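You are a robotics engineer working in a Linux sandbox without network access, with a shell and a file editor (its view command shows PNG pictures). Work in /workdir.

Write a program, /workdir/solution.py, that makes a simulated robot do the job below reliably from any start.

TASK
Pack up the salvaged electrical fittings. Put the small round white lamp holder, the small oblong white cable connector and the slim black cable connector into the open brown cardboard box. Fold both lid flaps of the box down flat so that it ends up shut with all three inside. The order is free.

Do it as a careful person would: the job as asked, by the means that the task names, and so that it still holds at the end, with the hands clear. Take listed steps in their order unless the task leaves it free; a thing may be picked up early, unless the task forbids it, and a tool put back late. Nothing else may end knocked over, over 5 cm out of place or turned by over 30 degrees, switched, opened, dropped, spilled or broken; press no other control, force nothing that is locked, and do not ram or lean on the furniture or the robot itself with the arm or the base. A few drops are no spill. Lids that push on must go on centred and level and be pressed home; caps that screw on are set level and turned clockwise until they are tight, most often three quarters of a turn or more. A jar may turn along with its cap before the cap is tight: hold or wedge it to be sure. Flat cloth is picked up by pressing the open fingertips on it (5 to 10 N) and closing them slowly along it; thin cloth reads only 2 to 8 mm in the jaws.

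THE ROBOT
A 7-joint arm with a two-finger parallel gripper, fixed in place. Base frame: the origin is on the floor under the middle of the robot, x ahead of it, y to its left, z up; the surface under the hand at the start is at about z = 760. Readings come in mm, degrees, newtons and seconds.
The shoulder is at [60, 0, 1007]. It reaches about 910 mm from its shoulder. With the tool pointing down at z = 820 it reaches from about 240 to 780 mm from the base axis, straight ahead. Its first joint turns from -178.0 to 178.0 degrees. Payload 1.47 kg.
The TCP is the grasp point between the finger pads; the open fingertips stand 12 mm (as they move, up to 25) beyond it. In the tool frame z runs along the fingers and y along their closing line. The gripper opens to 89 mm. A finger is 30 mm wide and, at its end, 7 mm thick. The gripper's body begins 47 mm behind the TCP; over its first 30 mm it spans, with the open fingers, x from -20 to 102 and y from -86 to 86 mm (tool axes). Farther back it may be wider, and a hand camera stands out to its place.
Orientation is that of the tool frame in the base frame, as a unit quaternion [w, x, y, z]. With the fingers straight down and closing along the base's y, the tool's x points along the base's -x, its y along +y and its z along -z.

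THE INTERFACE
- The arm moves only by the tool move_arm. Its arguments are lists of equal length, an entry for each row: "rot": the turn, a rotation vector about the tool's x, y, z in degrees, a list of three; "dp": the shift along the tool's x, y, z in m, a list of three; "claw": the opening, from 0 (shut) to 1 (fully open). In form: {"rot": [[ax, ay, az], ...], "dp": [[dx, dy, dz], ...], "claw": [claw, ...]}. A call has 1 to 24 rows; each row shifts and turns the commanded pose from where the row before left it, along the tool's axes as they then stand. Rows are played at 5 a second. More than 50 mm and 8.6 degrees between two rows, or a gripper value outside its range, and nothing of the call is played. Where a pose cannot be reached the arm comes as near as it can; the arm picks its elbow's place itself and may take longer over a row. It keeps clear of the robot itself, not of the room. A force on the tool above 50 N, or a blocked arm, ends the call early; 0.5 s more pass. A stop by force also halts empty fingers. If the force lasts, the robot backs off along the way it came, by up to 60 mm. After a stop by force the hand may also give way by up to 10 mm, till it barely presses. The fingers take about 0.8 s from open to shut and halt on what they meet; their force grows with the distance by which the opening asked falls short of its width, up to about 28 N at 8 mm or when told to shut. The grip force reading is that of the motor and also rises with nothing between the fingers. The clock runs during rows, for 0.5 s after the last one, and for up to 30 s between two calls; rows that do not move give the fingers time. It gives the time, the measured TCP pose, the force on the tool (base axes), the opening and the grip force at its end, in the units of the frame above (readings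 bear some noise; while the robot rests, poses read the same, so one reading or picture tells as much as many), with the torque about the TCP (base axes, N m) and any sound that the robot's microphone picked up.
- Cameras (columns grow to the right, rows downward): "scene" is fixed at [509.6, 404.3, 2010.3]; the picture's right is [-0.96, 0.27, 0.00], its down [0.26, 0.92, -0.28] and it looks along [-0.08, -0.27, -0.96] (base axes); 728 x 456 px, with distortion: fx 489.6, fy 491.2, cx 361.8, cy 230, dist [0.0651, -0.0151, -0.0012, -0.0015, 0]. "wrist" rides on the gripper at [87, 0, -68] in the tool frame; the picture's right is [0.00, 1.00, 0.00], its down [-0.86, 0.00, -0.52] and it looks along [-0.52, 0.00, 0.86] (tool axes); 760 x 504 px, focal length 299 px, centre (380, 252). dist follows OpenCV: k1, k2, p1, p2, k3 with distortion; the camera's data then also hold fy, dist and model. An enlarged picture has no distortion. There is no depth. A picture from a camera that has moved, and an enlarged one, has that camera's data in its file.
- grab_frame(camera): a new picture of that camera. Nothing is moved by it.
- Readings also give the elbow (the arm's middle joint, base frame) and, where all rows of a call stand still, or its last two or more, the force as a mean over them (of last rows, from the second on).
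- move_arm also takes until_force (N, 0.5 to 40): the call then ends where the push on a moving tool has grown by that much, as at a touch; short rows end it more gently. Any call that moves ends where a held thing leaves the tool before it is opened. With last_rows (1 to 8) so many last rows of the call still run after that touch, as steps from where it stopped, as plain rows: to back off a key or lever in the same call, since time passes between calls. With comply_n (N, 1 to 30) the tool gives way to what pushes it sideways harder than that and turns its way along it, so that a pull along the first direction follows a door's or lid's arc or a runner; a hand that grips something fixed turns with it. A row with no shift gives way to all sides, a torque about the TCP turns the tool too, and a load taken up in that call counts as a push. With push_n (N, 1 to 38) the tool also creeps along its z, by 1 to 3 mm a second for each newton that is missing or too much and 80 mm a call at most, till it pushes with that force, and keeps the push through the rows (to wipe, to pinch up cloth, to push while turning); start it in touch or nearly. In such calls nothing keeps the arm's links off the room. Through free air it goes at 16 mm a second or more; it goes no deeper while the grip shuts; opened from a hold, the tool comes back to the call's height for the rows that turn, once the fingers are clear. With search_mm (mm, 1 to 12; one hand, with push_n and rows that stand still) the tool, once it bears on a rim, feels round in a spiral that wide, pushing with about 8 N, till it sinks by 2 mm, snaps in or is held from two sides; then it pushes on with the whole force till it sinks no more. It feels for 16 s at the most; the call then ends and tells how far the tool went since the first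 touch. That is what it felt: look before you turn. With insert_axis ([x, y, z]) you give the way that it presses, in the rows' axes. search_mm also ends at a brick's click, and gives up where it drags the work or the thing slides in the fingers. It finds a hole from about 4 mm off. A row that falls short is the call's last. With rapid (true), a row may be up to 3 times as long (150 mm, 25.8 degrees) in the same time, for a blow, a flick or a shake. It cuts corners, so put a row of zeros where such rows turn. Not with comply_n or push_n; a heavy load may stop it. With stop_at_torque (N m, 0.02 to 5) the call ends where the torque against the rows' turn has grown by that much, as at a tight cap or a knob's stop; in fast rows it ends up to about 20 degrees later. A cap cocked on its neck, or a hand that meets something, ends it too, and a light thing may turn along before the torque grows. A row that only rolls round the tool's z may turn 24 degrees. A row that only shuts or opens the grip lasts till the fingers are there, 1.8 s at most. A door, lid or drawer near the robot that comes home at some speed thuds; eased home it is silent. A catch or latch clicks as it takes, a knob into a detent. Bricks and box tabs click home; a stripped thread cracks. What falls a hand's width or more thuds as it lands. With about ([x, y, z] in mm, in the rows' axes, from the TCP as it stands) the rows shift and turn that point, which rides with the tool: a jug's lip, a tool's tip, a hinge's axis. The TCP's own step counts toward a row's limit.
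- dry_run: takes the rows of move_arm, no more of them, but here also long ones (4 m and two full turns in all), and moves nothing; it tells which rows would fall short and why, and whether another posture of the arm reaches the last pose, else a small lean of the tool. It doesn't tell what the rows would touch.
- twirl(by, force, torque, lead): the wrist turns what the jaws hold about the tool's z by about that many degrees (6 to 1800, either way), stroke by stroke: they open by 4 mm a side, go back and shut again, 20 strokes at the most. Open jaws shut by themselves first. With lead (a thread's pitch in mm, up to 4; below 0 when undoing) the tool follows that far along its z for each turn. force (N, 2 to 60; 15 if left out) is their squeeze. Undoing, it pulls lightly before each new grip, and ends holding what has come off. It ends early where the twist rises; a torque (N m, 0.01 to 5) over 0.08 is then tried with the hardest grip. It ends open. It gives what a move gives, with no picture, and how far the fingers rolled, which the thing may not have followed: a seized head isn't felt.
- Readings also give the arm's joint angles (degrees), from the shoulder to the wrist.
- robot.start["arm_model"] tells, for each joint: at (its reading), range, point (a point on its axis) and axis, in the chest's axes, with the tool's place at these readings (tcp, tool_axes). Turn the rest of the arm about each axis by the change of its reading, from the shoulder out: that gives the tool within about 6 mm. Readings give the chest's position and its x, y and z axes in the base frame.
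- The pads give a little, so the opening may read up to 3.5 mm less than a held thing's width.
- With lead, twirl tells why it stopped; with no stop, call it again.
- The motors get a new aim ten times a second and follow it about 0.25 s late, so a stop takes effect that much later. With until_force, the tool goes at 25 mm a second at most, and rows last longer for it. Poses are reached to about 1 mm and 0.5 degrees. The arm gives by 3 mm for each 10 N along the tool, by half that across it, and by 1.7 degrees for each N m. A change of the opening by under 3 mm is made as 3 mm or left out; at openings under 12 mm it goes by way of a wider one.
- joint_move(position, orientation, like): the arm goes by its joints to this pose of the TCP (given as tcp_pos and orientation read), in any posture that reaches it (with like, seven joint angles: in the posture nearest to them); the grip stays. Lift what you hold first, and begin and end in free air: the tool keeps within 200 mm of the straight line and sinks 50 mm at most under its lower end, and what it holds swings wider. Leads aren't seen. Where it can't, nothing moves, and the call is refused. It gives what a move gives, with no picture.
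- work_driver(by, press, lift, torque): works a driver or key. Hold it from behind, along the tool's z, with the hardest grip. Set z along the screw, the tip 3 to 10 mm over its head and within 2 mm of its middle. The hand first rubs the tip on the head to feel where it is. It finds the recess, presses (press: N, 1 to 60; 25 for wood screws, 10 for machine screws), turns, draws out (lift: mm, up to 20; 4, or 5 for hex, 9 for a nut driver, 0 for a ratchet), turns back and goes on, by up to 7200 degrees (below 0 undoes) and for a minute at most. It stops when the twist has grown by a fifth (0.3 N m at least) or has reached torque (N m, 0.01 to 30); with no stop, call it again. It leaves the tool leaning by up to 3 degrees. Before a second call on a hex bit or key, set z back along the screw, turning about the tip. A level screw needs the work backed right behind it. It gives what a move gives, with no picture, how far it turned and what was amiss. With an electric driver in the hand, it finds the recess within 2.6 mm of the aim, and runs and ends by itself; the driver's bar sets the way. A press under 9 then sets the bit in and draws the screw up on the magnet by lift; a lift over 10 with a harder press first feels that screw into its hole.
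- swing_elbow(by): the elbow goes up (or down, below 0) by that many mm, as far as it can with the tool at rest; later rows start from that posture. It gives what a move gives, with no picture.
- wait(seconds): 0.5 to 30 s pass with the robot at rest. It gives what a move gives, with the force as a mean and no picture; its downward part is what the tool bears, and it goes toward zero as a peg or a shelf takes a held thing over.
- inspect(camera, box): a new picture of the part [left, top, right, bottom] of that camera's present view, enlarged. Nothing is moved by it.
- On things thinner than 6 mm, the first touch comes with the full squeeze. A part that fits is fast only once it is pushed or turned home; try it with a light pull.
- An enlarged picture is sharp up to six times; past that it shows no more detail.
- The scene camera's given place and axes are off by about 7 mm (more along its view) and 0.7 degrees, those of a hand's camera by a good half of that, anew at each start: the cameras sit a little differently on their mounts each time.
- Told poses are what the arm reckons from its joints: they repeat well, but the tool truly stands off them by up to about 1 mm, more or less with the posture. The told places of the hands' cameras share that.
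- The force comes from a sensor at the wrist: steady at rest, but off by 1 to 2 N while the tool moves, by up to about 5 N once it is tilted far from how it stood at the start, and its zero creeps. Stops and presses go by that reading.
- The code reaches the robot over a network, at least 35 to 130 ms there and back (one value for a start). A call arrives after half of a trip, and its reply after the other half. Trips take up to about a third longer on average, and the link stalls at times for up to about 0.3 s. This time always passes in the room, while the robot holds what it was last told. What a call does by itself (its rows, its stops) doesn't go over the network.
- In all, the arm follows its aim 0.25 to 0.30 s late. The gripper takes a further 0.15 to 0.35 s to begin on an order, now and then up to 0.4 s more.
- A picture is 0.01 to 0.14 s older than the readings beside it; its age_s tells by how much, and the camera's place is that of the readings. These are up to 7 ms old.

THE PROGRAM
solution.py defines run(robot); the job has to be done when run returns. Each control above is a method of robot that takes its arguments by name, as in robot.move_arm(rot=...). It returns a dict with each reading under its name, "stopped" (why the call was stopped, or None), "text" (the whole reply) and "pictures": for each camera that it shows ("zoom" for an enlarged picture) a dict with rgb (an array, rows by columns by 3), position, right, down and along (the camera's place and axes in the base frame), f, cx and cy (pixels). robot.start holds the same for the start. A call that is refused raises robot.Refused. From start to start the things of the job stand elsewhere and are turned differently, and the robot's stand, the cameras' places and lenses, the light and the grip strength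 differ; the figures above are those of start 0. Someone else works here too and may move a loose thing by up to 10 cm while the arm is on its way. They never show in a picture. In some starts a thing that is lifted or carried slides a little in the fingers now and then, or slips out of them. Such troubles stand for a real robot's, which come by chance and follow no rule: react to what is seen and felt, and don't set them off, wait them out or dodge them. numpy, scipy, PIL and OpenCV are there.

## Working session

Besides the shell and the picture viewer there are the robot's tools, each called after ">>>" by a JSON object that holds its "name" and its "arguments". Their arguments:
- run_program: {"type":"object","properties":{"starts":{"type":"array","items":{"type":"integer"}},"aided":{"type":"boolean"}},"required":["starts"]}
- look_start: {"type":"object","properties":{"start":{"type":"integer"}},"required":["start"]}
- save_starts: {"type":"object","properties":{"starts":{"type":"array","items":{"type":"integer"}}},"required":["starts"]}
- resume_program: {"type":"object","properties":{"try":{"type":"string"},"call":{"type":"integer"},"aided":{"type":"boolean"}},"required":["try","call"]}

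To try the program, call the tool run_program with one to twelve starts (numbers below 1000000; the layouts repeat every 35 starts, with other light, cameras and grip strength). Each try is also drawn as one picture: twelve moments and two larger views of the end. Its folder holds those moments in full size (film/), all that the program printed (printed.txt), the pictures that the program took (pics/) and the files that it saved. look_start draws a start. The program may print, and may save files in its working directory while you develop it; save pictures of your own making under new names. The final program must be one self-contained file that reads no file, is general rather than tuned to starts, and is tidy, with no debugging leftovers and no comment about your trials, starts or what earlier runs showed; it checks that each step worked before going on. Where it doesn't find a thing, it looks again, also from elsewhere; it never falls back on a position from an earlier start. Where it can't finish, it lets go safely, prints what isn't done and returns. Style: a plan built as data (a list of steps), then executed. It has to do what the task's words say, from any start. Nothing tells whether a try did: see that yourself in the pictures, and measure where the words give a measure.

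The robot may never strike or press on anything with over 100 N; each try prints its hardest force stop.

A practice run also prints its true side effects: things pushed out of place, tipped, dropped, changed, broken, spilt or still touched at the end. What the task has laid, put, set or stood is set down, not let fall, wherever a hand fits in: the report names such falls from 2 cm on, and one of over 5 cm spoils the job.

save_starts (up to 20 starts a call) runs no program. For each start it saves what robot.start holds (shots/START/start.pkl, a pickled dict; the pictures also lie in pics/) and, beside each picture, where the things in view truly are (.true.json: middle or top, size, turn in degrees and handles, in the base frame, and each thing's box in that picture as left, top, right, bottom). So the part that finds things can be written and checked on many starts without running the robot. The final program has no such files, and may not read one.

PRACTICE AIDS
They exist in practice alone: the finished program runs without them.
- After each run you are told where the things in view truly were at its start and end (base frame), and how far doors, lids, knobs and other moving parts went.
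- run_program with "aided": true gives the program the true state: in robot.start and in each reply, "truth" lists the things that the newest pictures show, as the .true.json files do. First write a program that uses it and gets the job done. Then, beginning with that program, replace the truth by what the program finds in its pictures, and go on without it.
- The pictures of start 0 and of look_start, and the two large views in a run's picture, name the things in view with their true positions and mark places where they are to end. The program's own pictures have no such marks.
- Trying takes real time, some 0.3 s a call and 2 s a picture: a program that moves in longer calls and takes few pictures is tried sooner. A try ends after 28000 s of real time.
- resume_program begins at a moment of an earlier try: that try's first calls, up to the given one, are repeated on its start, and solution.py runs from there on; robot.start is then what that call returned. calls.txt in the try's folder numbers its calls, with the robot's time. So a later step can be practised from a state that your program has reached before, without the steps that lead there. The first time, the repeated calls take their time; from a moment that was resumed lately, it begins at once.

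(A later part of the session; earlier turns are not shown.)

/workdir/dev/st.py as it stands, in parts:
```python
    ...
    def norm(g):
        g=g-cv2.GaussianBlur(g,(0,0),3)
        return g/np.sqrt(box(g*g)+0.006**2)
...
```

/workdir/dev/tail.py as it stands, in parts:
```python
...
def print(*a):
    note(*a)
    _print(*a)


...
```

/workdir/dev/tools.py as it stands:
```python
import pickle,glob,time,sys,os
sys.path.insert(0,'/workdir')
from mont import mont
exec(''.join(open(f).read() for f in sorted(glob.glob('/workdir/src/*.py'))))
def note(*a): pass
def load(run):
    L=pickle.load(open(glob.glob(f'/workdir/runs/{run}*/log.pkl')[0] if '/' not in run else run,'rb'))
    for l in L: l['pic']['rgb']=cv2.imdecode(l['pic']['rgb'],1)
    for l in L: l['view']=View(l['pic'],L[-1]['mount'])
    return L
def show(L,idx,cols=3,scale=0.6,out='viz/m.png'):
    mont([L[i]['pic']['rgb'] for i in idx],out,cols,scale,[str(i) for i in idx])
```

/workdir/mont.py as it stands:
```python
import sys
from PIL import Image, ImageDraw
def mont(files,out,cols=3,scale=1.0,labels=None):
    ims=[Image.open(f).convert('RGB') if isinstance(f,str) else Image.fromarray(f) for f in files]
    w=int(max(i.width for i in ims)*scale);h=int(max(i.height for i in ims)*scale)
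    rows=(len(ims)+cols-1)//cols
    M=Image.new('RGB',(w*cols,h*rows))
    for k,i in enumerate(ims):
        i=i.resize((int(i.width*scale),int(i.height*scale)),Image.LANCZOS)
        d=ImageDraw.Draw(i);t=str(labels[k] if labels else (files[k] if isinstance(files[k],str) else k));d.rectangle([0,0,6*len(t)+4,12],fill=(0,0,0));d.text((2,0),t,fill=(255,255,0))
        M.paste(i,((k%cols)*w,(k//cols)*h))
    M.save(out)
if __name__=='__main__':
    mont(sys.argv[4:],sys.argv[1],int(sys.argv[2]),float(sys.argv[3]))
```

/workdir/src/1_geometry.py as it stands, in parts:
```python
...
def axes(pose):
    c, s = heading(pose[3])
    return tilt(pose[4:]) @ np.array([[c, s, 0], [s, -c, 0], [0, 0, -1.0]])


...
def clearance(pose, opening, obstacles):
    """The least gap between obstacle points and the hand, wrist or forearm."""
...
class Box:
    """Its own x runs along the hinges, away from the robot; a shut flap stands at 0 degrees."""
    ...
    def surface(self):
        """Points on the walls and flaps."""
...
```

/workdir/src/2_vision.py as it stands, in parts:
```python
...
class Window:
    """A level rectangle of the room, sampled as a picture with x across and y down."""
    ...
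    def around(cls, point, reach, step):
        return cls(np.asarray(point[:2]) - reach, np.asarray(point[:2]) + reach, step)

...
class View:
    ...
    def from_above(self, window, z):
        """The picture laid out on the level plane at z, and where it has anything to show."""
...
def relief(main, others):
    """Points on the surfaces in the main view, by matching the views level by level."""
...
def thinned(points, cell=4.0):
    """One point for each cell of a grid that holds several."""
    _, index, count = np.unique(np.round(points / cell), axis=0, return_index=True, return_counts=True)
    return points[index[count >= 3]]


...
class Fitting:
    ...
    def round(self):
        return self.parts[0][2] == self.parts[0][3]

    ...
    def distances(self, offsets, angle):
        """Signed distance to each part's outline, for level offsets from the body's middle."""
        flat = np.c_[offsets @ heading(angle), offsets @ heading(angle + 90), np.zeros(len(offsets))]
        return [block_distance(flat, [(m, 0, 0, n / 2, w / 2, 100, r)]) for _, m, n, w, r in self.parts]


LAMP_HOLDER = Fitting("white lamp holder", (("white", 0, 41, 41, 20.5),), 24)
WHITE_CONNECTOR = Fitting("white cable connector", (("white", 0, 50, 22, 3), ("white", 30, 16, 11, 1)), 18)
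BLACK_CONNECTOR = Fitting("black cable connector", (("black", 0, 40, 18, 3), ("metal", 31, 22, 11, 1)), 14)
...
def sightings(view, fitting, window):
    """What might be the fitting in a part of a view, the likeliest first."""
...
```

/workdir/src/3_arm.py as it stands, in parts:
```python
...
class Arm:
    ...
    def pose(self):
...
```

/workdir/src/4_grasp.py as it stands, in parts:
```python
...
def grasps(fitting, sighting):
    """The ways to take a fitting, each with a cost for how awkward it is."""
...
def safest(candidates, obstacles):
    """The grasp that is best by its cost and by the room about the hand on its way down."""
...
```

>>> {"name": "run_program", "arguments": {"starts": [1,2,3,4,5,6], "aided": true}}

```text
start 1: the program ran to its end; ended at 361 s after 203 calls; force stops 0; side effects: lamp holder was dropped, not set down; white lamp holder was let fall 6 cm into its place; picture: runs/010_start1/film.png
truly, at the start (base frame, mm): white lamp holder middle [533.0, 290.0, 772.0], turned -153.0 degrees; cardboard box top [660.0, -130.0, 764.0], turned 0.0 degrees; white cable connector middle [351.0, 450.0, 769.0], turned -30.0 degrees; black cable connector middle [498.0, 405.0, 767.0], turned 55.0 degrees; back box flap middle [660.0, -26.0, 1025.0], turned to 100.0 degrees (shut 0.0, open 150.0); front box flap middle [660.0, -234.0, 1025.0], turned to 100.0 degrees (shut 0.0, open 150.0)
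truly, at the end (base frame, mm): white lamp holder middle [716.0, -149.0, 782.0], turned 29.0 degrees; cardboard box top [659.0, -130.0, 764.0], turned 0.0 degrees; white cable connector middle [612.0, -150.0, 779.0], turned -37.0 degrees; black cable connector middle [676.0, -137.0, 777.0], turned 44.0 degrees; back box flap middle [660.0, -26.0, 1025.0], turned to 100.0 degrees (shut 0.0, open 150.0); front box flap middle [659.0, -236.0, 1024.0], turned to 101.9 degrees (shut 0.0, open 150.0); bench grinder switch middle [441.0, -326.0, 888.0], turned to 0.0 degrees (shut 0.0, open 60.0); spindle lock button middle [439.0, -179.0, 844.0], slid to -0.0 (shut 0.0, open 3.0); bench grinder middle [494.0, -467.0, 862.0], turned -90.0 degrees; grinding wheel middle [390.0, -490.0, 868.0], turned to 0.0 degrees (shut 0.0, open 360.0); cardboard box middle [659.0, -130.0, 869.0], turned 0.0 degrees; angle grinder middle [346.0, -217.0, 806.0], turned -90.0 degrees; angle grinder switch middle [358.0, -130.0, 817.0], slid to -0.0 (shut 0.0, open 9.0); grinding disc middle [443.0, -176.0, 767.0], turned to -0.0 degrees (shut 0.0, open 360.0); left tool rest wing nut middle [337.0, -469.0, 826.0], turned to 0.0 degrees (shut 0.0, open 180.0); left tool rest middle [337.0, -493.0, 834.0], turned to 0.0 degrees (shut 0.0, open 20.0)
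truly, parts that move: back box flap turns from 0 (shut) to 150 (open) degrees: 100 at the start, 100 to 100 on the way, 100 at the end; front box flap turns from 0 (shut) to 150 (open) degrees: 100 at the start, 100 to 102 on the way, 101.9 at the end; drill direction switch slides from 0 (shut) to 5 (open) mm: 0 at the start, 0 to 0 on the way, 0 at the end; spindle lock button slides from 0 (shut) to 3 (open) mm: -0 at the start, -0 to -0 on the way, -0 at the end; drill trigger slides from 0 (shut) to 8 (open) mm: -0 at the start, -0 to -0 on the way, -0 at the end; angle grinder switch slides from 0 (shut) to 9 (open) mm: -0 at the start, -0 to -0 on the way, -0 at the end; drill torque collar turns from 0 (shut) to 120 (open) degrees: 0 at the start, 0 to 0 on the way, 0 at the end; drill chuck turns from 0 (shut) to 360 (open) degrees: 0 at the start, 0 to 0 on the way, 0 at the end
Setback (put the lamp holder in the box): the hand met something in the box
Setback (put the lamp holder in the box): the white lamp holder is nowhere to be seen
Setback (put the lamp holder in the box): the white lamp holder is nowhere to be seen
Setback (put the lamp holder in the box): the white lamp holder is nowhere to be seen
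Not done: put the lamp holder in the box; fold the left flap down; fold the right flap down; see that the box is shut

start 2: the program ran to its end; ended at 307 s after 208 calls; force stops 0; side effects: white connector was dropped, not set down; white cable connector was let fall 11 cm into its place; picture: runs/010_start2/film.png
truly, at the start (base frame, mm): white lamp holder middle [553.0, 135.0, 772.0], turned 39.0 degrees; cardboard box top [660.0, -130.0, 764.0], turned 0.0 degrees; white cable connector middle [334.0, 302.0, 769.0], turned 90.0 degrees; black cable connector middle [534.0, 264.0, 767.0], turned -31.0 degrees; back box flap middle [660.0, -26.0, 1025.0], turned to 100.0 degrees (shut 0.0, open 150.0); front box flap middle [660.0, -234.0, 1025.0], turned to 100.0 degrees (shut 0.0, open 150.0)
truly, at the end (base frame, mm): white lamp holder middle [553.0, 135.0, 772.0], turned 39.0 degrees; black cable connector middle [534.0, 264.0, 767.0], turned -31.0 degrees; back box flap middle [642.0, -9.0, 1021.0], turned to 114.0 degrees (shut 0.0, open 150.0); front box flap middle [654.0, -228.0, 1025.0], turned to 100.1 degrees (shut 0.0, open 150.0); spindle lock button middle [439.0, -179.0, 844.0], slid to -0.0 (shut 0.0, open 3.0); bench grinder switch middle [441.0, -326.0, 888.0], turned to 0.0 degrees (shut 0.0, open 60.0); angle grinder switch middle [358.0, -130.0, 817.0], slid to -0.0 (shut 0.0, open 9.0); angle grinder middle [346.0, -217.0, 806.0], turned -90.0 degrees; drill chuck middle [471.0, -71.0, 790.0], turned to 0.0 degrees (shut 0.0, open 360.0); cardboard box middle [648.0, -124.0, 869.0], turned 3.0 degrees; drill torque collar middle [468.0, -37.0, 790.0], turned to 0.0 degrees (shut 0.0, open 120.0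); drill direction switch middle [445.0, 32.0, 809.0], slid to 0.0 (shut 0.0, open 5.0); drill trigger middle [419.0, 16.0, 793.0], slid to -0.0 (shut 0.0, open 8.0); grinding disc middle [443.0, -176.0, 767.0], turned to -0.0 degrees (shut 0.0, open 360.0); electric drill middle [392.0, 50.0, 797.0], turned -90.0 degrees
truly, parts that move: back box flap turns from 0 (shut) to 150 (open) degrees: 100 at the start, 100 to 114 on the way, 114 at the end; front box flap turns from 0 (shut) to 150 (open) degrees: 100 at the start, 100 to 100.1 on the way, 100.1 at the end; drill direction switch slides from 0 (shut) to 5 (open) mm: 0 at the start, 0 to 0 on the way, 0 at the end; spindle lock button slides from 0 (shut) to 3 (open) mm: -0 at the start, -0 to -0 on the way, -0 at the end; drill trigger slides from 0 (shut) to 8 (open) mm: -0 at the start, -0 to -0 on the way, -0 at the end; angle grinder switch slides from 0 (shut) to 9 (open) mm: -0 at the start, -0 to -0 on the way, -0 at the end; drill torque collar turns from 0 (shut) to 120 (open) degrees: 0 at the start, 0 to 0 on the way, 0 at the end; drill chuck turns from 0 (shut) to 360 (open) degrees: 0 at the start, 0 to 0 on the way, 0 at the end
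Setback (put the white cable connector in the box): the hand met something in the box
Setback (put the white cable connector in the box): the fingers met something
Setback (put the white cable connector in the box): the white cable connector is nowhere to be seen
Setback (put the white cable connector in the box): the white cable connector is no longer there
Not done: put the white cable connector in the box; put the black cable connector in the box; put the lamp holder in the box; fold the left flap down; fold the right flap down; see that the box is shut

start 3: the program ran to its end; ended at 425 s after 271 calls; force stops 0; side effects: none; picture: runs/010_start3/film.png
truly, at the start (base frame, mm): white lamp holder middle [499.0, 227.0, 772.0], turned 126.0 degrees; cardboard box top [660.0, -130.0, 764.0], turned 0.0 degrees; white cable connector middle [361.0, 382.0, 769.0], turned 155.0 degrees; black cable connector middle [496.0, 296.0, 767.0], turned -23.0 degrees; back box flap middle [660.0, -26.0, 1025.0], turned to 100.0 degrees (shut 0.0, open 150.0); front box flap middle [660.0, -234.0, 1025.0], turned to 100.0 degrees (shut 0.0, open 150.0)
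truly, at the end (base frame, mm): white lamp holder middle [499.0, 227.0, 772.0], turned 126.0 degrees; cardboard box top [660.0, -130.0, 764.0], turned 0.0 degrees; white cable connector middle [618.0, -146.0, 779.0], turned 135.0 degrees; black cable connector middle [665.0, -144.0, 777.0], turned 49.0 degrees; back box flap middle [660.0, -26.0, 1025.0], turned to 100.0 degrees (shut 0.0, open 150.0); front box flap middle [660.0, -234.0, 1025.0], turned to 100.0 degrees (shut 0.0, open 150.0); spindle lock button middle [439.0, -179.0, 844.0], slid to -0.0 (shut 0.0, open 3.0); bench grinder switch middle [441.0, -326.0, 888.0], turned to 0.0 degrees (shut 0.0, open 60.0); angle grinder switch middle [358.0, -130.0, 817.0], slid to -0.0 (shut 0.0, open 9.0); angle grinder middle [346.0, -217.0, 806.0], turned -90.0 degrees; drill chuck middle [471.0, -71.0, 790.0], turned to 0.0 degrees (shut 0.0, open 360.0); grinding disc middle [443.0, -176.0, 767.0], turned to -0.0 degrees (shut 0.0, open 360.0); drill torque collar middle [468.0, -37.0, 790.0], turned to 0.0 degrees (shut 0.0, open 120.0); drill direction switch middle [445.0, 32.0, 809.0], slid to 0.0 (shut 0.0, open 5.0); drill trigger middle [419.0, 16.0, 793.0], slid to -0.0 (shut 0.0, open 8.0); electric drill middle [392.0, 50.0, 797.0], turned -90.0 degrees
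truly, parts that move: back box flap turns from 0 (shut) to 150 (open) degrees: 100 at the start, 100 to 100 on the way, 100 at the end; front box flap turns from 0 (shut) to 150 (open) degrees: 100 at the start, 100 to 100 on the way, 100 at the end; drill direction switch slides from 0 (shut) to 5 (open) mm: 0 at the start, 0 to 0 on the way, 0 at the end; spindle lock button slides from 0 (shut) to 3 (open) mm: -0 at the start, -0 to -0 on the way, -0 at the end; drill trigger slides from 0 (shut) to 8 (open) mm: -0 at the start, -0 to -0 on the way, -0 at the end; angle grinder switch slides from 0 (shut) to 9 (open) mm: -0 at the start, -0 to -0 on the way, -0 at the end; drill torque collar turns from 0 (shut) to 120 (open) degrees: 0 at the start, 0 to 0 on the way, 0 at the end; drill chuck turns from 0 (shut) to 360 (open) degrees: 0 at the start, 0 to 0 on the way, 0 at the end
Setback (put the black cable connector in the box): the hand met something in the box
Setback (put the black cable connector in the box): the black cable connector is nowhere to be seen
Setback (put the black cable connector in the box): the black cable connector is nowhere to be seen
Setback (put the black cable connector in the box): the black cable connector is nowhere to be seen
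Not done: put the black cable connector in the box; put the lamp holder in the box; fold the left flap down; fold the right flap down; see that the box is shut

start 4: the program ran to its end; ended at 328 s after 145 calls; force stops 0; side effects: none; picture: runs/010_start4/film.png
truly, at the start (base frame, mm): white lamp holder middle [547.0, 365.0, 772.0], turned 34.0 degrees; cardboard box top [660.0, -80.0, 764.0], turned 0.0 degrees; white cable connector middle [358.0, 392.0, 769.0], turned 36.0 degrees; black cable connector middle [393.0, 566.0, 767.0], turned 173.0 degrees; back box flap middle [660.0, 24.0, 1025.0], turned to 100.0 degrees (shut 0.0, open 150.0); front box flap middle [660.0, -184.0, 1025.0], turned to 100.0 degrees (shut 0.0, open 150.0); bench grinder switch middle [441.0, -276.0, 888.0], turned to 0.0 degrees (shut 0.0, open 60.0); spindle lock button middle [439.0, -129.0, 844.0], slid to -0.0 (shut 0.0, open 3.0); angle grinder switch middle [358.0, -80.0, 817.0], slid to -0.0 (shut 0.0, open 9.0); angle grinder middle [346.0, -167.0, 806.0], turned -90.0 degrees
truly, at the end (base frame, mm): white lamp holder middle [715.0, -96.0, 782.0], turned 125.0 degrees; cardboard box top [659.0, -75.0, 764.0], turned -1.0 degrees; white cable connector middle [612.0, -94.0, 779.0], turned -41.0 degrees; black cable connector middle [658.0, -101.0, 777.0], turned -136.0 degrees; back box flap middle [660.0, -26.0, 981.0], turned to -0.0 degrees (shut 0.0, open 150.0); front box flap middle [656.0, -210.0, 1002.0], turned to 150.0 degrees (shut 0.0, open 150.0); bench grinder switch middle [441.0, -276.0, 888.0], turned to 0.0 degrees (shut 0.0, open 60.0); cardboard box middle [659.0, -75.0, 869.0], turned -1.0 degrees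; spindle lock button middle [439.0, -129.0, 844.0], slid to -0.0 (shut 0.0, open 3.0); bench grinder middle [494.0, -417.0, 862.0], turned -90.0 degrees; grinding wheel middle [390.0, -440.0, 868.0], turned to 0.0 degrees (shut 0.0, open 360.0); short bolt middle [740.0, -288.0, 775.0], turned -90.0 degrees; spare grinding disc middle [598.0, -84.0, 767.0], turned 5.0 degrees; short bolt middle [749.0, -312.0, 775.0], turned -90.0 degrees; grinding disc middle [443.0, -126.0, 767.0], turned to -0.0 degrees (shut 0.0, open 360.0); angle grinder middle [346.0, -167.0, 806.0], turned -90.0 degrees
truly, parts that move: back box flap turns from 0 (shut) to 150 (open) degrees: 100 at the start, -0 to 100.1 on the way, -0 at the end; front box flap turns from 0 (shut) to 150 (open) degrees: 100 at the start, 100 to 150 on the way, 150 at the end; bench grinder switch turns from 0 (shut) to 60 (open) degrees: 0 at the start, 0 to 0 on the way, 0 at the end; spindle lock button slides from 0 (shut) to 3 (open) mm: -0 at the start, -0 to -0 on the way, -0 at the end; angle grinder switch slides from 0 (shut) to 9 (open) mm: -0 at the start, -0 to -0 on the way, -0 at the end; drill direction switch slides from 0 (shut) to 5 (open) mm: 0 at the start, 0 to 0 on the way, 0 at the end; drill trigger slides from 0 (shut) to 8 (open) mm: -0 at the start, -0 to -0 on the way, -0 at the end; drill torque collar turns from 0 (shut) to 120 (open) degrees: 0 at the start, 0 to 0 on the way, 0 at the end
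Setback (fold the right flap down): the flap resists
Setback (fold the right flap down): the flap resists
Setback (fold the right flap down): the flap resists
Setback (fold the right flap down): the flap resists
Not done: fold the right flap down; see that the box is shut

start 5: the program ran to its end; ended at 288 s after 116 calls; force stops 0; side effects: none; picture: runs/010_start5/film.png
truly, at the start (base frame, mm): white lamp holder middle [532.0, 366.0, 772.0], turned 103.0 degrees; cardboard box top [660.0, -130.0, 764.0], turned 0.0 degrees; white cable connector middle [381.0, 224.0, 769.0], turned -159.0 degrees; black cable connector middle [493.0, 262.0, 767.0], turned -2.0 degrees; back box flap middle [660.0, -26.0, 1025.0], turned to 100.0 degrees (shut 0.0, open 150.0); front box flap middle [660.0, -234.0, 1025.0], turned to 100.0 degrees (shut 0.0, open 150.0); drill direction switch middle [445.0, 32.0, 809.0], slid to 0.0 (shut 0.0, open 5.0); electric drill middle [392.0, 50.0, 797.0], turned -90.0 degrees; drill trigger middle [419.0, 16.0, 793.0], slid to -0.0 (shut 0.0, open 8.0)
truly, at the end (base frame, mm): white lamp holder middle [712.0, -147.0, 782.0], turned -77.0 degrees; cardboard box top [660.0, -130.0, 764.0], turned 0.0 degrees; white cable connector middle [618.0, -147.0, 779.0], turned 135.0 degrees; back box flap middle [660.0, -81.0, 981.0], turned to -0.0 degrees (shut 0.0, open 150.0); front box flap middle [660.0, -179.0, 981.0], turned to -0.0 degrees (shut 0.0, open 150.0); cardboard box middle [660.0, -130.0, 869.0], turned 0.0 degrees
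truly, parts that move: back box flap turns from 0 (shut) to 150 (open) degrees: 100 at the start, -0 to 100 on the way, -0 at the end; front box flap turns from 0 (shut) to 150 (open) degrees: 100 at the start, -0 to 103.3 on the way, -0 at the end; drill direction switch slides from 0 (shut) to 5 (open) mm: 0 at the start, 0 to 0 on the way, 0 at the end; drill trigger slides from 0 (shut) to 8 (open) mm: -0 at the start, -0 to -0 on the way, -0 at the end; spindle lock button slides from 0 (shut) to 3 (open) mm: -0 at the start, -0 to -0 on the way, -0 at the end; angle grinder switch slides from 0 (shut) to 9 (open) mm: -0 at the start, -0 to -0 on the way, -0 at the end; drill torque collar turns from 0 (shut) to 120 (open) degrees: 0 at the start, 0 to 0 on the way, 0 at the end; drill chuck turns from 0 (shut) to 360 (open) degrees: 0 at the start, 0 to 0 on the way, 0 at the end
Done.

start 6: the program ran to its end; ended at 302 s after 131 calls; force stops 0; side effects: none; picture: runs/010_start6/film.png
truly, at the start (base frame, mm): white lamp holder middle [483.0, 210.0, 772.0], turned -180.0 degrees; cardboard box top [660.0, -130.0, 764.0], turned 0.0 degrees; white cable connector middle [406.0, 409.0, 769.0], turned 177.0 degrees; black cable connector middle [557.0, 221.0, 767.0], turned 57.0 degrees; back box flap middle [660.0, -26.0, 1025.0], turned to 100.0 degrees (shut 0.0, open 150.0); front box flap middle [660.0, -234.0, 1025.0], turned to 100.0 degrees (shut 0.0, open 150.0); bench grinder switch middle [441.0, -326.0, 888.0], turned to 0.0 degrees (shut 0.0, open 60.0); spindle lock button middle [439.0, -179.0, 844.0], slid to -0.0 (shut 0.0, open 3.0)
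truly, at the end (base frame, mm): white lamp holder middle [714.0, -144.0, 782.0], turned -46.0 degrees; cardboard box top [659.0, -123.0, 764.0], turned -1.0 degrees; white cable connector middle [618.0, -140.0, 779.0], turned 134.0 degrees; black cable connector middle [674.0, -130.0, 777.0], turned 36.0 degrees; back box flap middle [660.0, -74.0, 981.0], turned to -0.0 degrees (shut 0.0, open 150.0); front box flap middle [656.0, -255.0, 1007.0], turned to 141.6 degrees (shut 0.0, open 150.0); cardboard box middle [659.0, -123.0, 869.0], turned -1.0 degrees; spindle lock button middle [439.0, -179.0, 844.0], slid to -0.0 (shut 0.0, open 3.0); bench grinder middle [494.0, -467.0, 862.0], turned -90.0 degrees; grinding wheel middle [390.0, -490.0, 868.0], turned to 0.0 degrees (shut 0.0, open 360.0); short bolt middle [740.0, -338.0, 775.0], turned -90.0 degrees; spare grinding disc middle [599.0, -132.0, 767.0], turned 5.0 degrees; short bolt middle [749.0, -362.0, 775.0], turned -90.0 degrees; grinding disc middle [443.0, -176.0, 767.0], turned to -0.0 degrees (shut 0.0, open 360.0); angle grinder middle [346.0, -217.0, 806.0], turned -90.0 degrees; old car battery middle [900.0, -405.0, 865.0], turned -96.0 degrees
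truly, parts that move: back box flap turns from 0 (shut) to 150 (open) degrees: 100 at the start, -0 to 100.1 on the way, -0 at the end; front box flap turns from 0 (shut) to 150 (open) degrees: 100 at the start, 100 to 141.6 on the way, 141.6 at the end; bench grinder switch turns from 0 (shut) to 60 (open) degrees: 0 at the start, 0 to 0 on the way, 0 at the end; spindle lock button slides from 0 (shut) to 3 (open) mm: -0 at the start, -0 to -0 on the way, -0 at the end; drill direction switch slides from 0 (shut) to 5 (open) mm: 0 at the start, 0 to 0 on the way, 0 at the end; drill trigger slides from 0 (shut) to 8 (open) mm: -0 at the start, -0 to -0 on the way, -0 at the end; angle grinder switch slides from 0 (shut) to 9 (open) mm: -0 at the start, -0 to -0 on the way, -0 at the end; drill torque collar turns from 0 (shut) to 120 (open) degrees: 0 at the start, 0 to 0 on the way, 0 at the end
Setback (fold the right flap down): the flap resists
Setback (fold the right flap down): the flap resists
Setback (fold the right flap down): the flap resists
Setback (fold the right flap down): the flap resists
Not done: fold the right flap down; see that the box is shut
```

```bash
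cd /workdir; for s in 1 2 3; do echo "== $s"; n=$(grep -n -m1 Setback runs/010_start$s/trace.txt | cut -d: -f1); sed -n "$((n-12)),$((n+3))p" runs/010_start$s/trace.txt | cut -c1-165; done; for s in 4 6; do echo "== $s"; n=$(grep -n -m1 Setback runs/010_start$s/trace.txt | cut -d: -f1); sed -n "$((n-7)),$((n))p" runs/010_start$s/trace.txt | cut -c1-165; done; grep -h '^box' runs/010_start[456]/trace.txt | awk '{printf "%s; ", $0}' | cut -c1-2200
```

```text
== 1
grip 40.8 [-0.6  0.4  0.1  0.1 -0.   0.2]
      TRUTH white lamp holder [533.0, 290.0, 772.0] -> [532.0, 289.0, 1126.0] -153.0 0
    #85 move_arm 11  189.4 [535.0, 285.9, 1144.7] w 40.8 f [0.3, -0.5, 0.2] J [32, 29, -18, 50, 28, 110, 68]  
      TRUTH white lamp holder [532.0, 289.0, 1126.0] -> [559.0, -131.0, 1265.0] -103.0 45
    #86 move_arm 13  192.8 [548.7, -130.7, 1281.3] w 40.8 f [-0.2, -0.5, -0.7] J [17, -5, -32, 78, 3, 82, -15]  
    #87 inspect pic 27
box [ 658.83 -129.69    0.27    0.67] {1: 99.0, -1: 101.0}
      TRUTH white lamp holder [558.0, -131.0, 1265.0] -> [715.0, -147.0, 1126.0] 28.0 11
    #88 move_arm 19  198.7 [710.3, -146.5, 1144.8] w 40.8 f [0.4, -0.3, -1.0] J [1, 32, -27, 51, 16, 82, -154]  
    #89 joint_move 0  201.8 [711.0, -148.1, 1144.7] w 40.8 f [0.2, -0.3, -0.3] J [-44, 50, 83, 47, -61, 96, -129]  
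      TRUTH white lamp holder [716.0, -149.0, 1126.0] -> [718.0, -151.0, 840.0] 28.0 19
    #90 move_arm 11 F 215.2 [718.5, -150.6, 859.8] w 40.8 f [0.7, 1.7, -2.4] J [-48, 69, 74, 65, -65, 83, -122] stopped in row 11: the arm was blocked (forearm on so
Setback (put the lamp holder in the box): the hand met something in the box
      TRUTH white lamp holder [718.0, -151.0, 840.0] -> [716.0, -149.0, 782.0] 29.0 0
    #91 move_arm 3  216.8 [718.5, -151.2, 859.9] w 50.4 f [0.6, -0.3, 0.0] J [-48, 69, 74, 65, -65, 83, -122]  {'the forearm leant on something, up to 12 N': '', 'ha
    #92 move_arm 9  219.2 [718.8, -149.7, 1143.9] w 50.4 f [0.4, -0.3, -0.5] J [-43, 49, 79, 47, -58, 93, -129]  {'the forearm leant on something, up to 5 N': '', 'h
== 2
grip 22.1 [ 0.3  0.1 -0.5  0.2  0.2  0.3]
      TRUTH white cable connector [333.0, 304.0, 769.0] -> [335.0, 305.0, 1126.0] 90.0 0
    #29 move_arm 11  52.4 [332.2, 304.7, 1144.9] w 22.1 f [0.1, 0.3, -0.8] J [10, -14, 32, 100, 8, 92, 41]  
      TRUTH white cable connector [335.0, 305.0, 1126.0] -> [562.0, -89.0, 1268.0] 90.0 25
    #30 move_arm 14  56.0 [551.5, -89.8, 1283.8] w 22.1 f [0.3, 0.5, 0.1] J [-6, -6, -6, 80, 4, 82, -12]  
    #31 inspect pic 11
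box [662.68 -95.64   0.2    0.62] {1: 78.0, -1: 141.0}
      TRUTH white cable connector [562.0, -89.0, 1268.0] -> [620.0, -112.0, 1124.0] 135.0 1
    #32 move_arm 7  59.5 [618.6, -114.3, 1144.4] w 22.1 f [0.1, 0.1, -0.1] J [-8, 25, -5, 54, 2, 101, -58]  
    #33 joint_move 0  61.0 [618.5, -114.2, 1145.3] w 22.1 f [0.4, 0.0, -0.2] J [-29, 28, 30, 53, -14, 102, -50]  
      TRUTH white cable connector [620.0, -111.0, 1125.0] -> [622.0, -111.0, 892.0] 135.0 1
    #34 move_arm 11 F 71.6 [620.1, -114.2, 913.2] w 22.1 f [-0.4, -0.2, 0.8] J [-37, 24, 30, 98, -14, 61, -48] stopped in row 9: the force on the tool changed by as 
Setback (put the white cable connector in the box): the hand met something in the box
      TRUTH white cable connector [622.0, -111.0, 892.0] -> [621.0, -111.0, 779.0] 135.0 0
    #35 move_arm 3  73.5 [619.3, -113.9, 913.2] w 31.9 f [0.3, 0.4, 0.3] J [-37, 24, 30, 97, -14, 62, -48]  {'heard': 'thud'}
    #36 move_arm 7  75.5 [620.0, -112.2, 1143.8] w 31.9 f [0.2, 0.3, -0.9] J [-28, 28, 29, 53, -13, 102, -50]  
== 3
grip 18.1 [ 0.7 -1.   0.9  0.  -0.1  0. ]
      TRUTH black cable connector [496.0, 294.0, 767.0] -> [495.0, 294.0, 1118.0] -20.0 0
    #57 move_arm 11  123.9 [473.3, 302.7, 1144.9] w 18.1 f [0.0, 0.0, -0.5] J [-21, -9, 63, 99, -20, 72, 68]  
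      TRUTH black cable connector [495.0, 294.0, 1118.0] -> [570.0, -128.0, 1255.0] 1.0 5
    #58 move_arm 13  127.1 [549.1, -128.2, 1283.1] w 18.1 f [-0.1, 0.0, -0.2] J [-20, -4, 2, 78, 8, 83, -18]  
    #59 inspect pic 19
box [ 660.52 -129.45    0.07    0.69] {1: 100.0, -1: 102.0}
      TRUTH black cable connector [570.0, -129.0, 1254.0] -> [675.0, -143.0, 1111.0] 42.0 26
    #60 move_arm 7  130.6 [665.6, -146.7, 1144.9] w 18.1 f [-0.4, 0.2, -0.7] J [-16, 30, 5, 49, -2, 93, -57]  
    #61 joint_move 0  131.8 [664.5, -147.7, 1144.8] w 18.1 f [-0.4, -0.1, -1.2] J [-27, 32, 26, 48, -15, 95, -53]  
      TRUTH black cable connector [674.0, -144.0, 1111.0] -> [669.0, -143.0, 789.0] 46.0 30
    #62 move_arm 11 F 145.9 [664.5, -147.3, 824.0] w 18.1 f [-0.7, -0.2, -0.4] J [-31, 41, 23, 86, -18, 57, -48] stopped in row 11: the force on the tool changed by 
Setback (put the black cable connector in the box): the hand met something in the box
      TRUTH black cable connector [669.0, -143.0, 789.0] -> [665.0, -144.0, 777.0] 49.0 0
    #63 move_arm 3  147.5 [664.5, -147.3, 824.0] w 28.0 f [-0.5, 0.0, -0.6] J [-31, 41, 23, 86, -18, 57, -48]  
    #64 move_arm 10  150.4 [664.0, -146.7, 1145.0] w 28.0 f [0.1, 0.0, -0.5] J [-27, 30, 24, 51, -13, 92, -53]  
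== 4
    #117 move_arm 4  265.6 [602.4, -48.1, 1145.2] w 0.0 f [0.5, 0.1, 0.1] J [-48, 32, 72, 63, -31, 104, 12]  
    #118 move_arm 5  267.3 [551.4, -79.1, 1281.9] w 0.0 f [0.5, 0.5, 0.1] J [-105, 22, 118, 79, -24, 86, 7]  
    #119 inspect pic 36
box [661.29 -78.9   -0.08   0.67] {1: 0.0, -1: 134.0}
    #120 move_arm 3  269.7 [551.5, -79.9, 1281.9] w 0.0 f [0.2, 0.1, 0.0] J [-105, 23, 118, 79, -24, 86, 7]  
    #121 move_arm 6  272.4 [600.8, -237.4, 1145.6] w 0.0 f [0.2, 0.0, 0.1] J [-54, 39, 65, 49, -38, 105, -8]  
    #122 move_arm 5 F 276.6 [601.1, -238.6, 1070.8] w 0.0 f [0.3, 0.0, -0.1] J [-62, 40, 68, 65, -36, 96, -5] stopped in row 4: the force on the tool changed by as m
Setback (fold the right flap down): the flap resists
== 6
    #103 move_arm 4  244.9 [601.4, -99.5, 1144.6] w 0.0 f [0.3, 0.3, -0.5] J [-51, 33, 70, 61, -32, 105, 7]  {'hardest press of base, trunk or arm so far': '45 N'}
    #104 move_arm 5  246.7 [550.3, -130.7, 1281.0] w 0.0 f [0.6, 0.2, -0.3] J [-109, 20, 112, 77, -19, 84, -2]  {'hardest press of base, trunk or arm so far': '45 N'
    #105 inspect pic 30
box [ 660.71 -128.37    0.06    0.67] {1: 0.0, -1: 130.0}
    #106 move_arm 3  249.2 [550.3, -130.2, 1281.0] w 0.0 f [0.4, 0.6, -0.1] J [-109, 20, 112, 77, -19, 85, -2]  {'hardest press of base, trunk or arm so far': '45 N'
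    #107 move_arm 6  251.1 [600.3, -285.3, 1145.2] w 0.0 f [0.1, 0.5, 0.5] J [-55, 40, 62, 46, -38, 102, -13]  {'hardest press of base, trunk or arm so far': '45 N'}
    #108 move_arm 5 F 255.2 [601.1, -287.6, 1073.9] w 0.0 f [-0.5, -1.1, 1.7] J [-59, 43, 63, 56, -38, 99, -11] stopped in row 4: the force on the tool changed by as
Setback (fold the right flap down): the flap resists
box [663.03 -40.83   0.11   0.59] {1: 75.0, -1: 146.0}; box [661.99 -79.82   0.24   0.68] {1: 100.0, -1: 102.0}; box [662.27 -79.92   0.21   0.73] {1: 100.0, -1: 105.0}; box [662.18 -80.22   0.18   0.7 ] {1: 100.0, -1: 105.0}; box [662.03 -79.51   0.24   0.73] {1: 100.0, -1: 112.0}; box [662.35 -80.05   0.23   0.73] {1: 100.0, -1: 112.0}; box [661.38 -79.35   0.03   0.72] {1: 100.0, -1: 133.0}; box [661.35 -79.31  -0.01   0.71] {1: 100.0, -1: 134.0}; box [661.29 -78.9   -0.08   0.67] {1: 0.0, -1: 134.0}; box [660.85 -77.02  -0.34   0.67] {1: 1.0, -1: 139.0}; box [659.8  -73.7   -0.96   0.65] {1: 1.0, -1: 146.0}; box [659.87 -73.98  -1.02   0.64] {1: 1.0, -1: 150.0}; box [ 660.84 -129.77    0.06    0.65] {1: 100.0, -1: 102.0}; box [ 660.97 -129.67    0.15    0.68] {1: 100.0, -1: 102.0}; box [ 660.68 -129.83    0.08    0.72] {1: 100.0, -1: 101.0}; box [ 660.9  -130.04    0.1     0.72] {1: 100.0, -1: 101.0}; box [ 660.93 -129.76    0.13    0.74] {1: 100.0, -1: 102.0}; box [ 660.94 -129.82    0.09    0.72] {1: 100.0, -1: 101.0}; box [ 660.55 -130.35    0.19    0.73] {1: 100.0, -1: 104.0}; box [ 660.63 -130.09    0.11    0.72] {1: 100.0, -1: 105.0}; box [ 660.18 -129.27    0.17    0.7 ] {1: 0.0, -1: 105.0}; box [ 659.74 -129.77   -0.05    0.62] {1: 0.0, -1: 0.0}; box [ 662.05 -129.92    0.16    0.71] {1: 100.0, -1: 101.0}; box [ 661.2  -129.89    0.26    0.71] {1: 100.0, -1: 101.0}; box [ 661.78 -129.48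    0.28    0.74] {1: 100.0, -1: 101.0}; box [ 661.42 -129.84    0.24    0.71] {1: 100.0, -1: 101.0}; box [ 661.12 -129.77    0.19    0.73] {1: 100.0, -1: 107.0}; box [ 661.5  -129.83    0.19    0.72] {1: 100.0, -1: 107.0}; box [ 661.02 -129.16    0.06    0.72] {1: 100.0, -1: 129.0}; box [ 660.99 -129.5     0.05    0.74] {1: 100.0, -1: 129.0}; box [ 660.71 -128.37    0.06    0.67] {1: 0.0, -1: 130.0}; box [ 660.77 -127.64   -0.03    0.68] {1: 0.0, -1: 129.0}; box [ 659.86 -126.23   -0.43    0.68] {1: 0.0, -1: 134.0}; box [ 659.78 -124.13   -0.91    0.68] {1: 0.0, -1: 139.0}; 
```

```bash
cd /workdir; for s in 1 2 3 4 5 6; do echo "== $s"; grep -E 'TRUTH (white|black)|^again|^grip' runs/010_start$s/trace.txt | sed -e 's/ *TRUTH //; s/ cable connector//; s/\[[^]]*\] ->//; s/\.0//g; s/white lamp holder/L/; s/white/W/; s/black/B/; s/^grip \([0-9.]*\).*/grip \1/; s/, /,/g; s/  */ /g' | tr '\n' ';' | cut -c1-1000; echo; done
python3 - <<'E'
exec(open('/workdir/dev/tools.py').read())
st=pickle.load(open('shots/0/start.pkl','rb')); print(st['arm_model'])
A=load('010_start2'); B=load('010_start4'); C=load('010_start5'); D=load('010_start3')
mont([A[4]['pic']['rgb'],B[4]['pic']['rgb'],C[-1]['pic']['rgb'],D[19]['pic']['rgb']],'viz/m.png',2,0.7)
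E
```

```text
== 1
again [0.87 1. 2. 0. ];grip 22.1;W [351,450,1126] -30 0;W [556,-131,1262] -90 25;W [613,-151,1127] -45 0;W [614,-151,790] -45 0;W [615,-151,779] -45 0;again [0.77 1. 0. 0. ];grip 17.9;B [498,405,1125] 57 0;B [574,-130,1271] 0 25;B [679,-137,1125] 45 8;B [677,-137,790] 45 0;B [676,-136,777] 44 0;again [ 0.92 -1. 1. 0. ];grip 40.8;L [532,289,1126] -153 0;L [559,-131,1265] -103 45;L [715,-147,1126] 28 11;L [718,-151,840] 28 19;L [716,-149,782] 29 0;

== 2
again [ 0.83 -2. 0. 0. ];grip 22.1;W [335,305,1126] 90 0;W [562,-89,1268] 90 25;W [620,-112,1124] 135 1;W [622,-111,892] 135 1;W [621,-111,779] 135 0;again [0.33 0. 1. 0. ];W [609,-107,779] 138 0;again [ 01 -3. -7. 3. ];

== 3
again [ 0.87 -1. -2. 0. ];grip 22;W [360,380,1126] 156 0;W [562,-131,1264] 90 25;W [618,-146,1129] 135 0;W [619,-147,792] 135 0;W [618,-146,779] 135 0;again [0.7 0. 1. 0. ];grip 18.1;B [495,294,1118] -20 0;B [570,-128,1255] 1 5;B [675,-143,1111] 42 26;B [669,-143,789] 46 30;B [665,-144,777] 49 0;

== 4
again [0.95 0. 1. 0. ];grip 22;W [358,392,1127] 36 0;W [559,-41,1264] -90 25;W [615,-100,1124] -45 1;W [616,-100,787] -45 2;W [617,-101,780] -45 3;again [ 0.61 -1. 0. 0. ];grip 17.8;B [397,570,1125] 170 16;B [556,-81,1254] -180 25;B [664,-106,1119] -135 8;B [660,-106,784] -135 1;B [660,-106,777] -135 1;again [ 0.9 -1. 0. 0. ];grip 40.2;L [549,365,1126] 34 0;L [559,-81,1263] -12 5;L [721,-101,1126] 121 29;L [712,-97,792] 126 11;L [715,-99,786] 126 11;L [716,-100,782] 126 0;W [612,-94,779] -41 0;B [658,-101,777] -136 0;

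== 5
again [ 0.93 1. -1. 0. ];grip 22;W [380,223,1126] -159 0;W [560,-130,1265] 90 25;W [618,-146,1125] 135 0;W [617,-148,791] 136 0;W [618,-147,779] 135 0;again [ 0.81 -2. 0. 0. ];grip 18;B [498,265,1119] -1 11;B [545,-116,1250] -173 7;B [548,-130,1254] -179 5;B [659,-159,1121] -138 27;B [656,-156,792] -135 30;B [652,-161,777] -135 0;again [ 0.88 -1. 0. 0. ];grip 40.5;L [532,366,1130] 103 4;L [558,-130,1268] 145 25;L [717,-146,1130] -78 16;L [712,-146,795] -77 0;L [713,-148,782] -77 1;

== 6
again [0.89 0. 0. 0. ];grip 22.1;W [406,409,1126] 177 0;W [563,-130,1268] 90 25;W [619,-146,1126] 135 0;W [622,-147,791] 136 0;W [620,-147,779] 135 0;again [ 0.79 -1. 0. -3. ];grip 17.9;B [559,222,1120] 61 9;B [571,-132,1264] 0 46;B [675,-142,1124] 49 25;B [672,-142,791] 45 20;B [673,-142,787] 45 20;B [675,-136,777] 37 0;again [ 0.87 -2. 0. 0. ];grip 40.7;L [481,209,1129] -180 0;L [557,-131,1267] -179 25;L [719,-151,1131] -46 17;L [715,-151,793] -45 0;L [716,-149,782] -45 0;

{'at': [56.09, -24.78, -11.6, 85.29, -5.4, 118.96, -137.2], 'range': [[-175.0, 175.0], [-116.0, 118.0], [-175.0, 175.0], [-3.0, 181.0], [-175.0, 175.0], [-95.0, 178.0], [-175.0, 175.0]], 'point': [[60.0, 0.0, 0.0], [60.0, 0.0, 0.0], [-8.5, -101.9, 266.0], [26.3, -69.0, 287.6], [223.8, 104.0, 520.8], [223.8, 104.0, 520.8], [279.3, 155.8, 423.7]], 'axis': [[0.0, 0.0, 1.0], [-0.8299, 0.5579, 0.0], [-0.2338, -0.3478, 0.908], [-0.7111, 0.698, 0.0843], [0.6416, 0.5953, 0.4837], [-0.6809, 0.7324, 0.0019], [-0.0016, 0.001, -1.0]], 'slides': [False, False, False, False, False, False, False], 'tcp': [279.0, 156.0, 273.9], 'tool_axes': [[-1.0, -0.0021, 0.0016], [-0.0021, 1.0, 0.001], [-0.0016, 0.001, -1.0]]}
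```

View /workdir/viz/m.png

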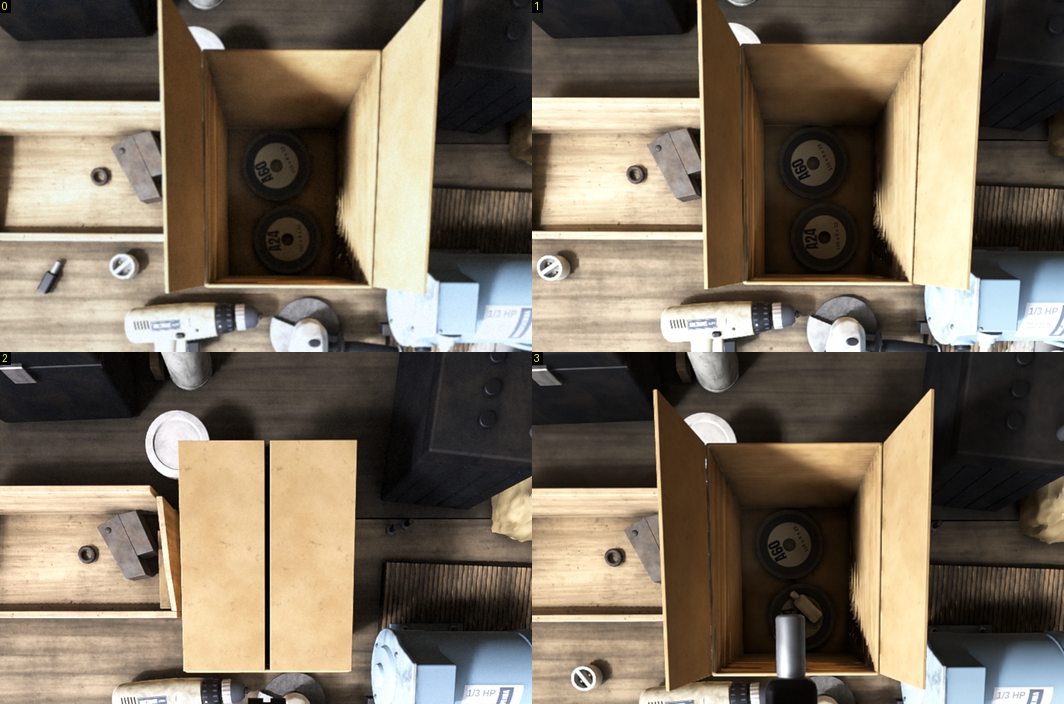

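```bash
cd /workdir; cat >> dev/tools.py <<'E'
FIT={f.name:f for f in (LAMP_HOLDER,WHITE_CONNECTOR,BLACK_CONNECTOR)}
def scans(run):
    """yield (fitting, [views], truth) for each scan that led to a grasp"""
    d=glob.glob(f'/workdir/runs/{run}*')[0]; L=load(d+'/log.pkl'); pics=[]
    for line in open(d+'/trace.txt'):
        if ' pic ' in line: pics.append(int(line.split()[-1]))
        if line.startswith('grasp'):
            p=np.array(line[line.index('[')+1:line.index(']')].split(),float); T=L[pics[-1]]['truth']
            F=min(FIT.values(),key=lambda f:np.linalg.norm(np.array(T[f.name]['centre'][:2])-p[:2]))
            yield F,[L[i]['view'] for i in pics[-3:]],T,line.strip()
def true_box(T):
    return Box(*(np.array(T['back box flap']['pivot'][:2])+T['front box flap']['pivot'][:2])/2,0,{1:T['back box flap']['now'],-1:T['front box flap']['now']})
def hmap(view,P,c,reach=130,step=0.65):
    w=Window.around(c,reach,step); rgb=view.from_above(w,770)[0].copy()
    Q=P[P[:,2]>765]; Q=Q[np.argsort(Q[:,2])]
    col=cv2.applyColorMap(np.uint8(np.clip(np.sqrt((Q[:,2]-760)/130),0,1)*255)[:,None],cv2.COLORMAP_JET)[:,0,::-1]
    for q,k in zip(Q,col): cv2.circle(rgb,tuple(int(v) for v in (q[:2]-w.low)/step),1,k.tolist(),-1)
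    return rgb
E
python3 - <<'E'
exec(open('/workdir/dev/tools.py').read())
ims=[];lab=[]
for run in ('009','010_start1','010_start3','010_start4','010_start5','010_start6'):
    for F,V,T,line in scans(run):
        P=thinned(relief(V[2],V[:2])); c=np.array(T[F.name]['centre'])
        s=sightings(V[2],F,Window.around(c,160.,1.5))[0]
        apart=np.min(F.distances(P[:,:2]-s.place,s.angle),axis=0)>9
        ob=np.vstack([P[apart&(P[:,2]>765)],true_box(T).surface()])
        g=safest(grasps(F,s),ob)
        if np.hypot(*g.pose[4:])>1:
            z=safest([x for x in grasps(F,s) if np.hypot(*x.pose[4:])<1],ob)
            k=np.argmin([clearance(z.pose,z.opening,q[None]) if np.linalg.norm(q[:2]-c[:2])<150 else 99 for q in ob])
            print(run,F.name[:11],np.round(g.pose).tolist(),round(g.gap,1),'| upright',np.round(z.pose).tolist(),z.opening,round(z.gap,1),'limit local',np.round((ob[k]-z.pose[:3])@axes(z.pose)).tolist(),'z',round(ob[k,2]))
            ims.append(hmap(V[2],ob,c)); lab.append(run+F.name)
mont(ims,'viz/m.png',4,0.9,lab)
E
```

```text
009 white lamp  [538.0, 277.0, 791.0, 30.0, 17.0, 10.0] 13.5 | upright [543.0, 280.0, 787.0, 45.0, 0.0, 0.0] 53 10.3 limit local [21.0, 49.0, -16.0] z 803
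010_start1 white lamp  [536.0, 285.0, 791.0, -45.0, -14.0, 14.0] 10.0 | upright [532.0, 289.0, 787.0, -30.0, 0.0, 0.0] 65 5.1 limit local [14.0, 28.0, 21.0] z 765
010_start3 black cable [473.0, 303.0, 793.0, -21.0, 28.0, -11.0] 6.4 | upright [488.0, 297.0, 788.0, -21.0, 0.0, 0.0] 42 2.4 limit local [-2.0, -19.0, 21.0] z 767
010_start4 white lamp  [544.0, 361.0, 791.0, 45.0, 14.0, 14.0] 6.9 | upright [548.0, 364.0, 787.0, 45.0, 0.0, 0.0] 53 5.0 limit local [9.0, 58.0, -18.0] z 805
010_start5 black cable [494.0, 264.0, 793.0, 180.0, -30.0, 0.0] 6.4 | upright [485.0, 264.0, 788.0, 0.0, 0.0, 0.0] 42 1.1 limit local [-5.0, 20.0, 22.0] z 766
010_start6 black cable [546.0, 203.0, 792.0, 60.0, 10.0, 17.0] 4.9 | upright [552.0, 215.0, 788.0, 60.0, 0.0, 0.0] 42 2.0 limit local [-0.0, -19.0, 22.0] z 766
```

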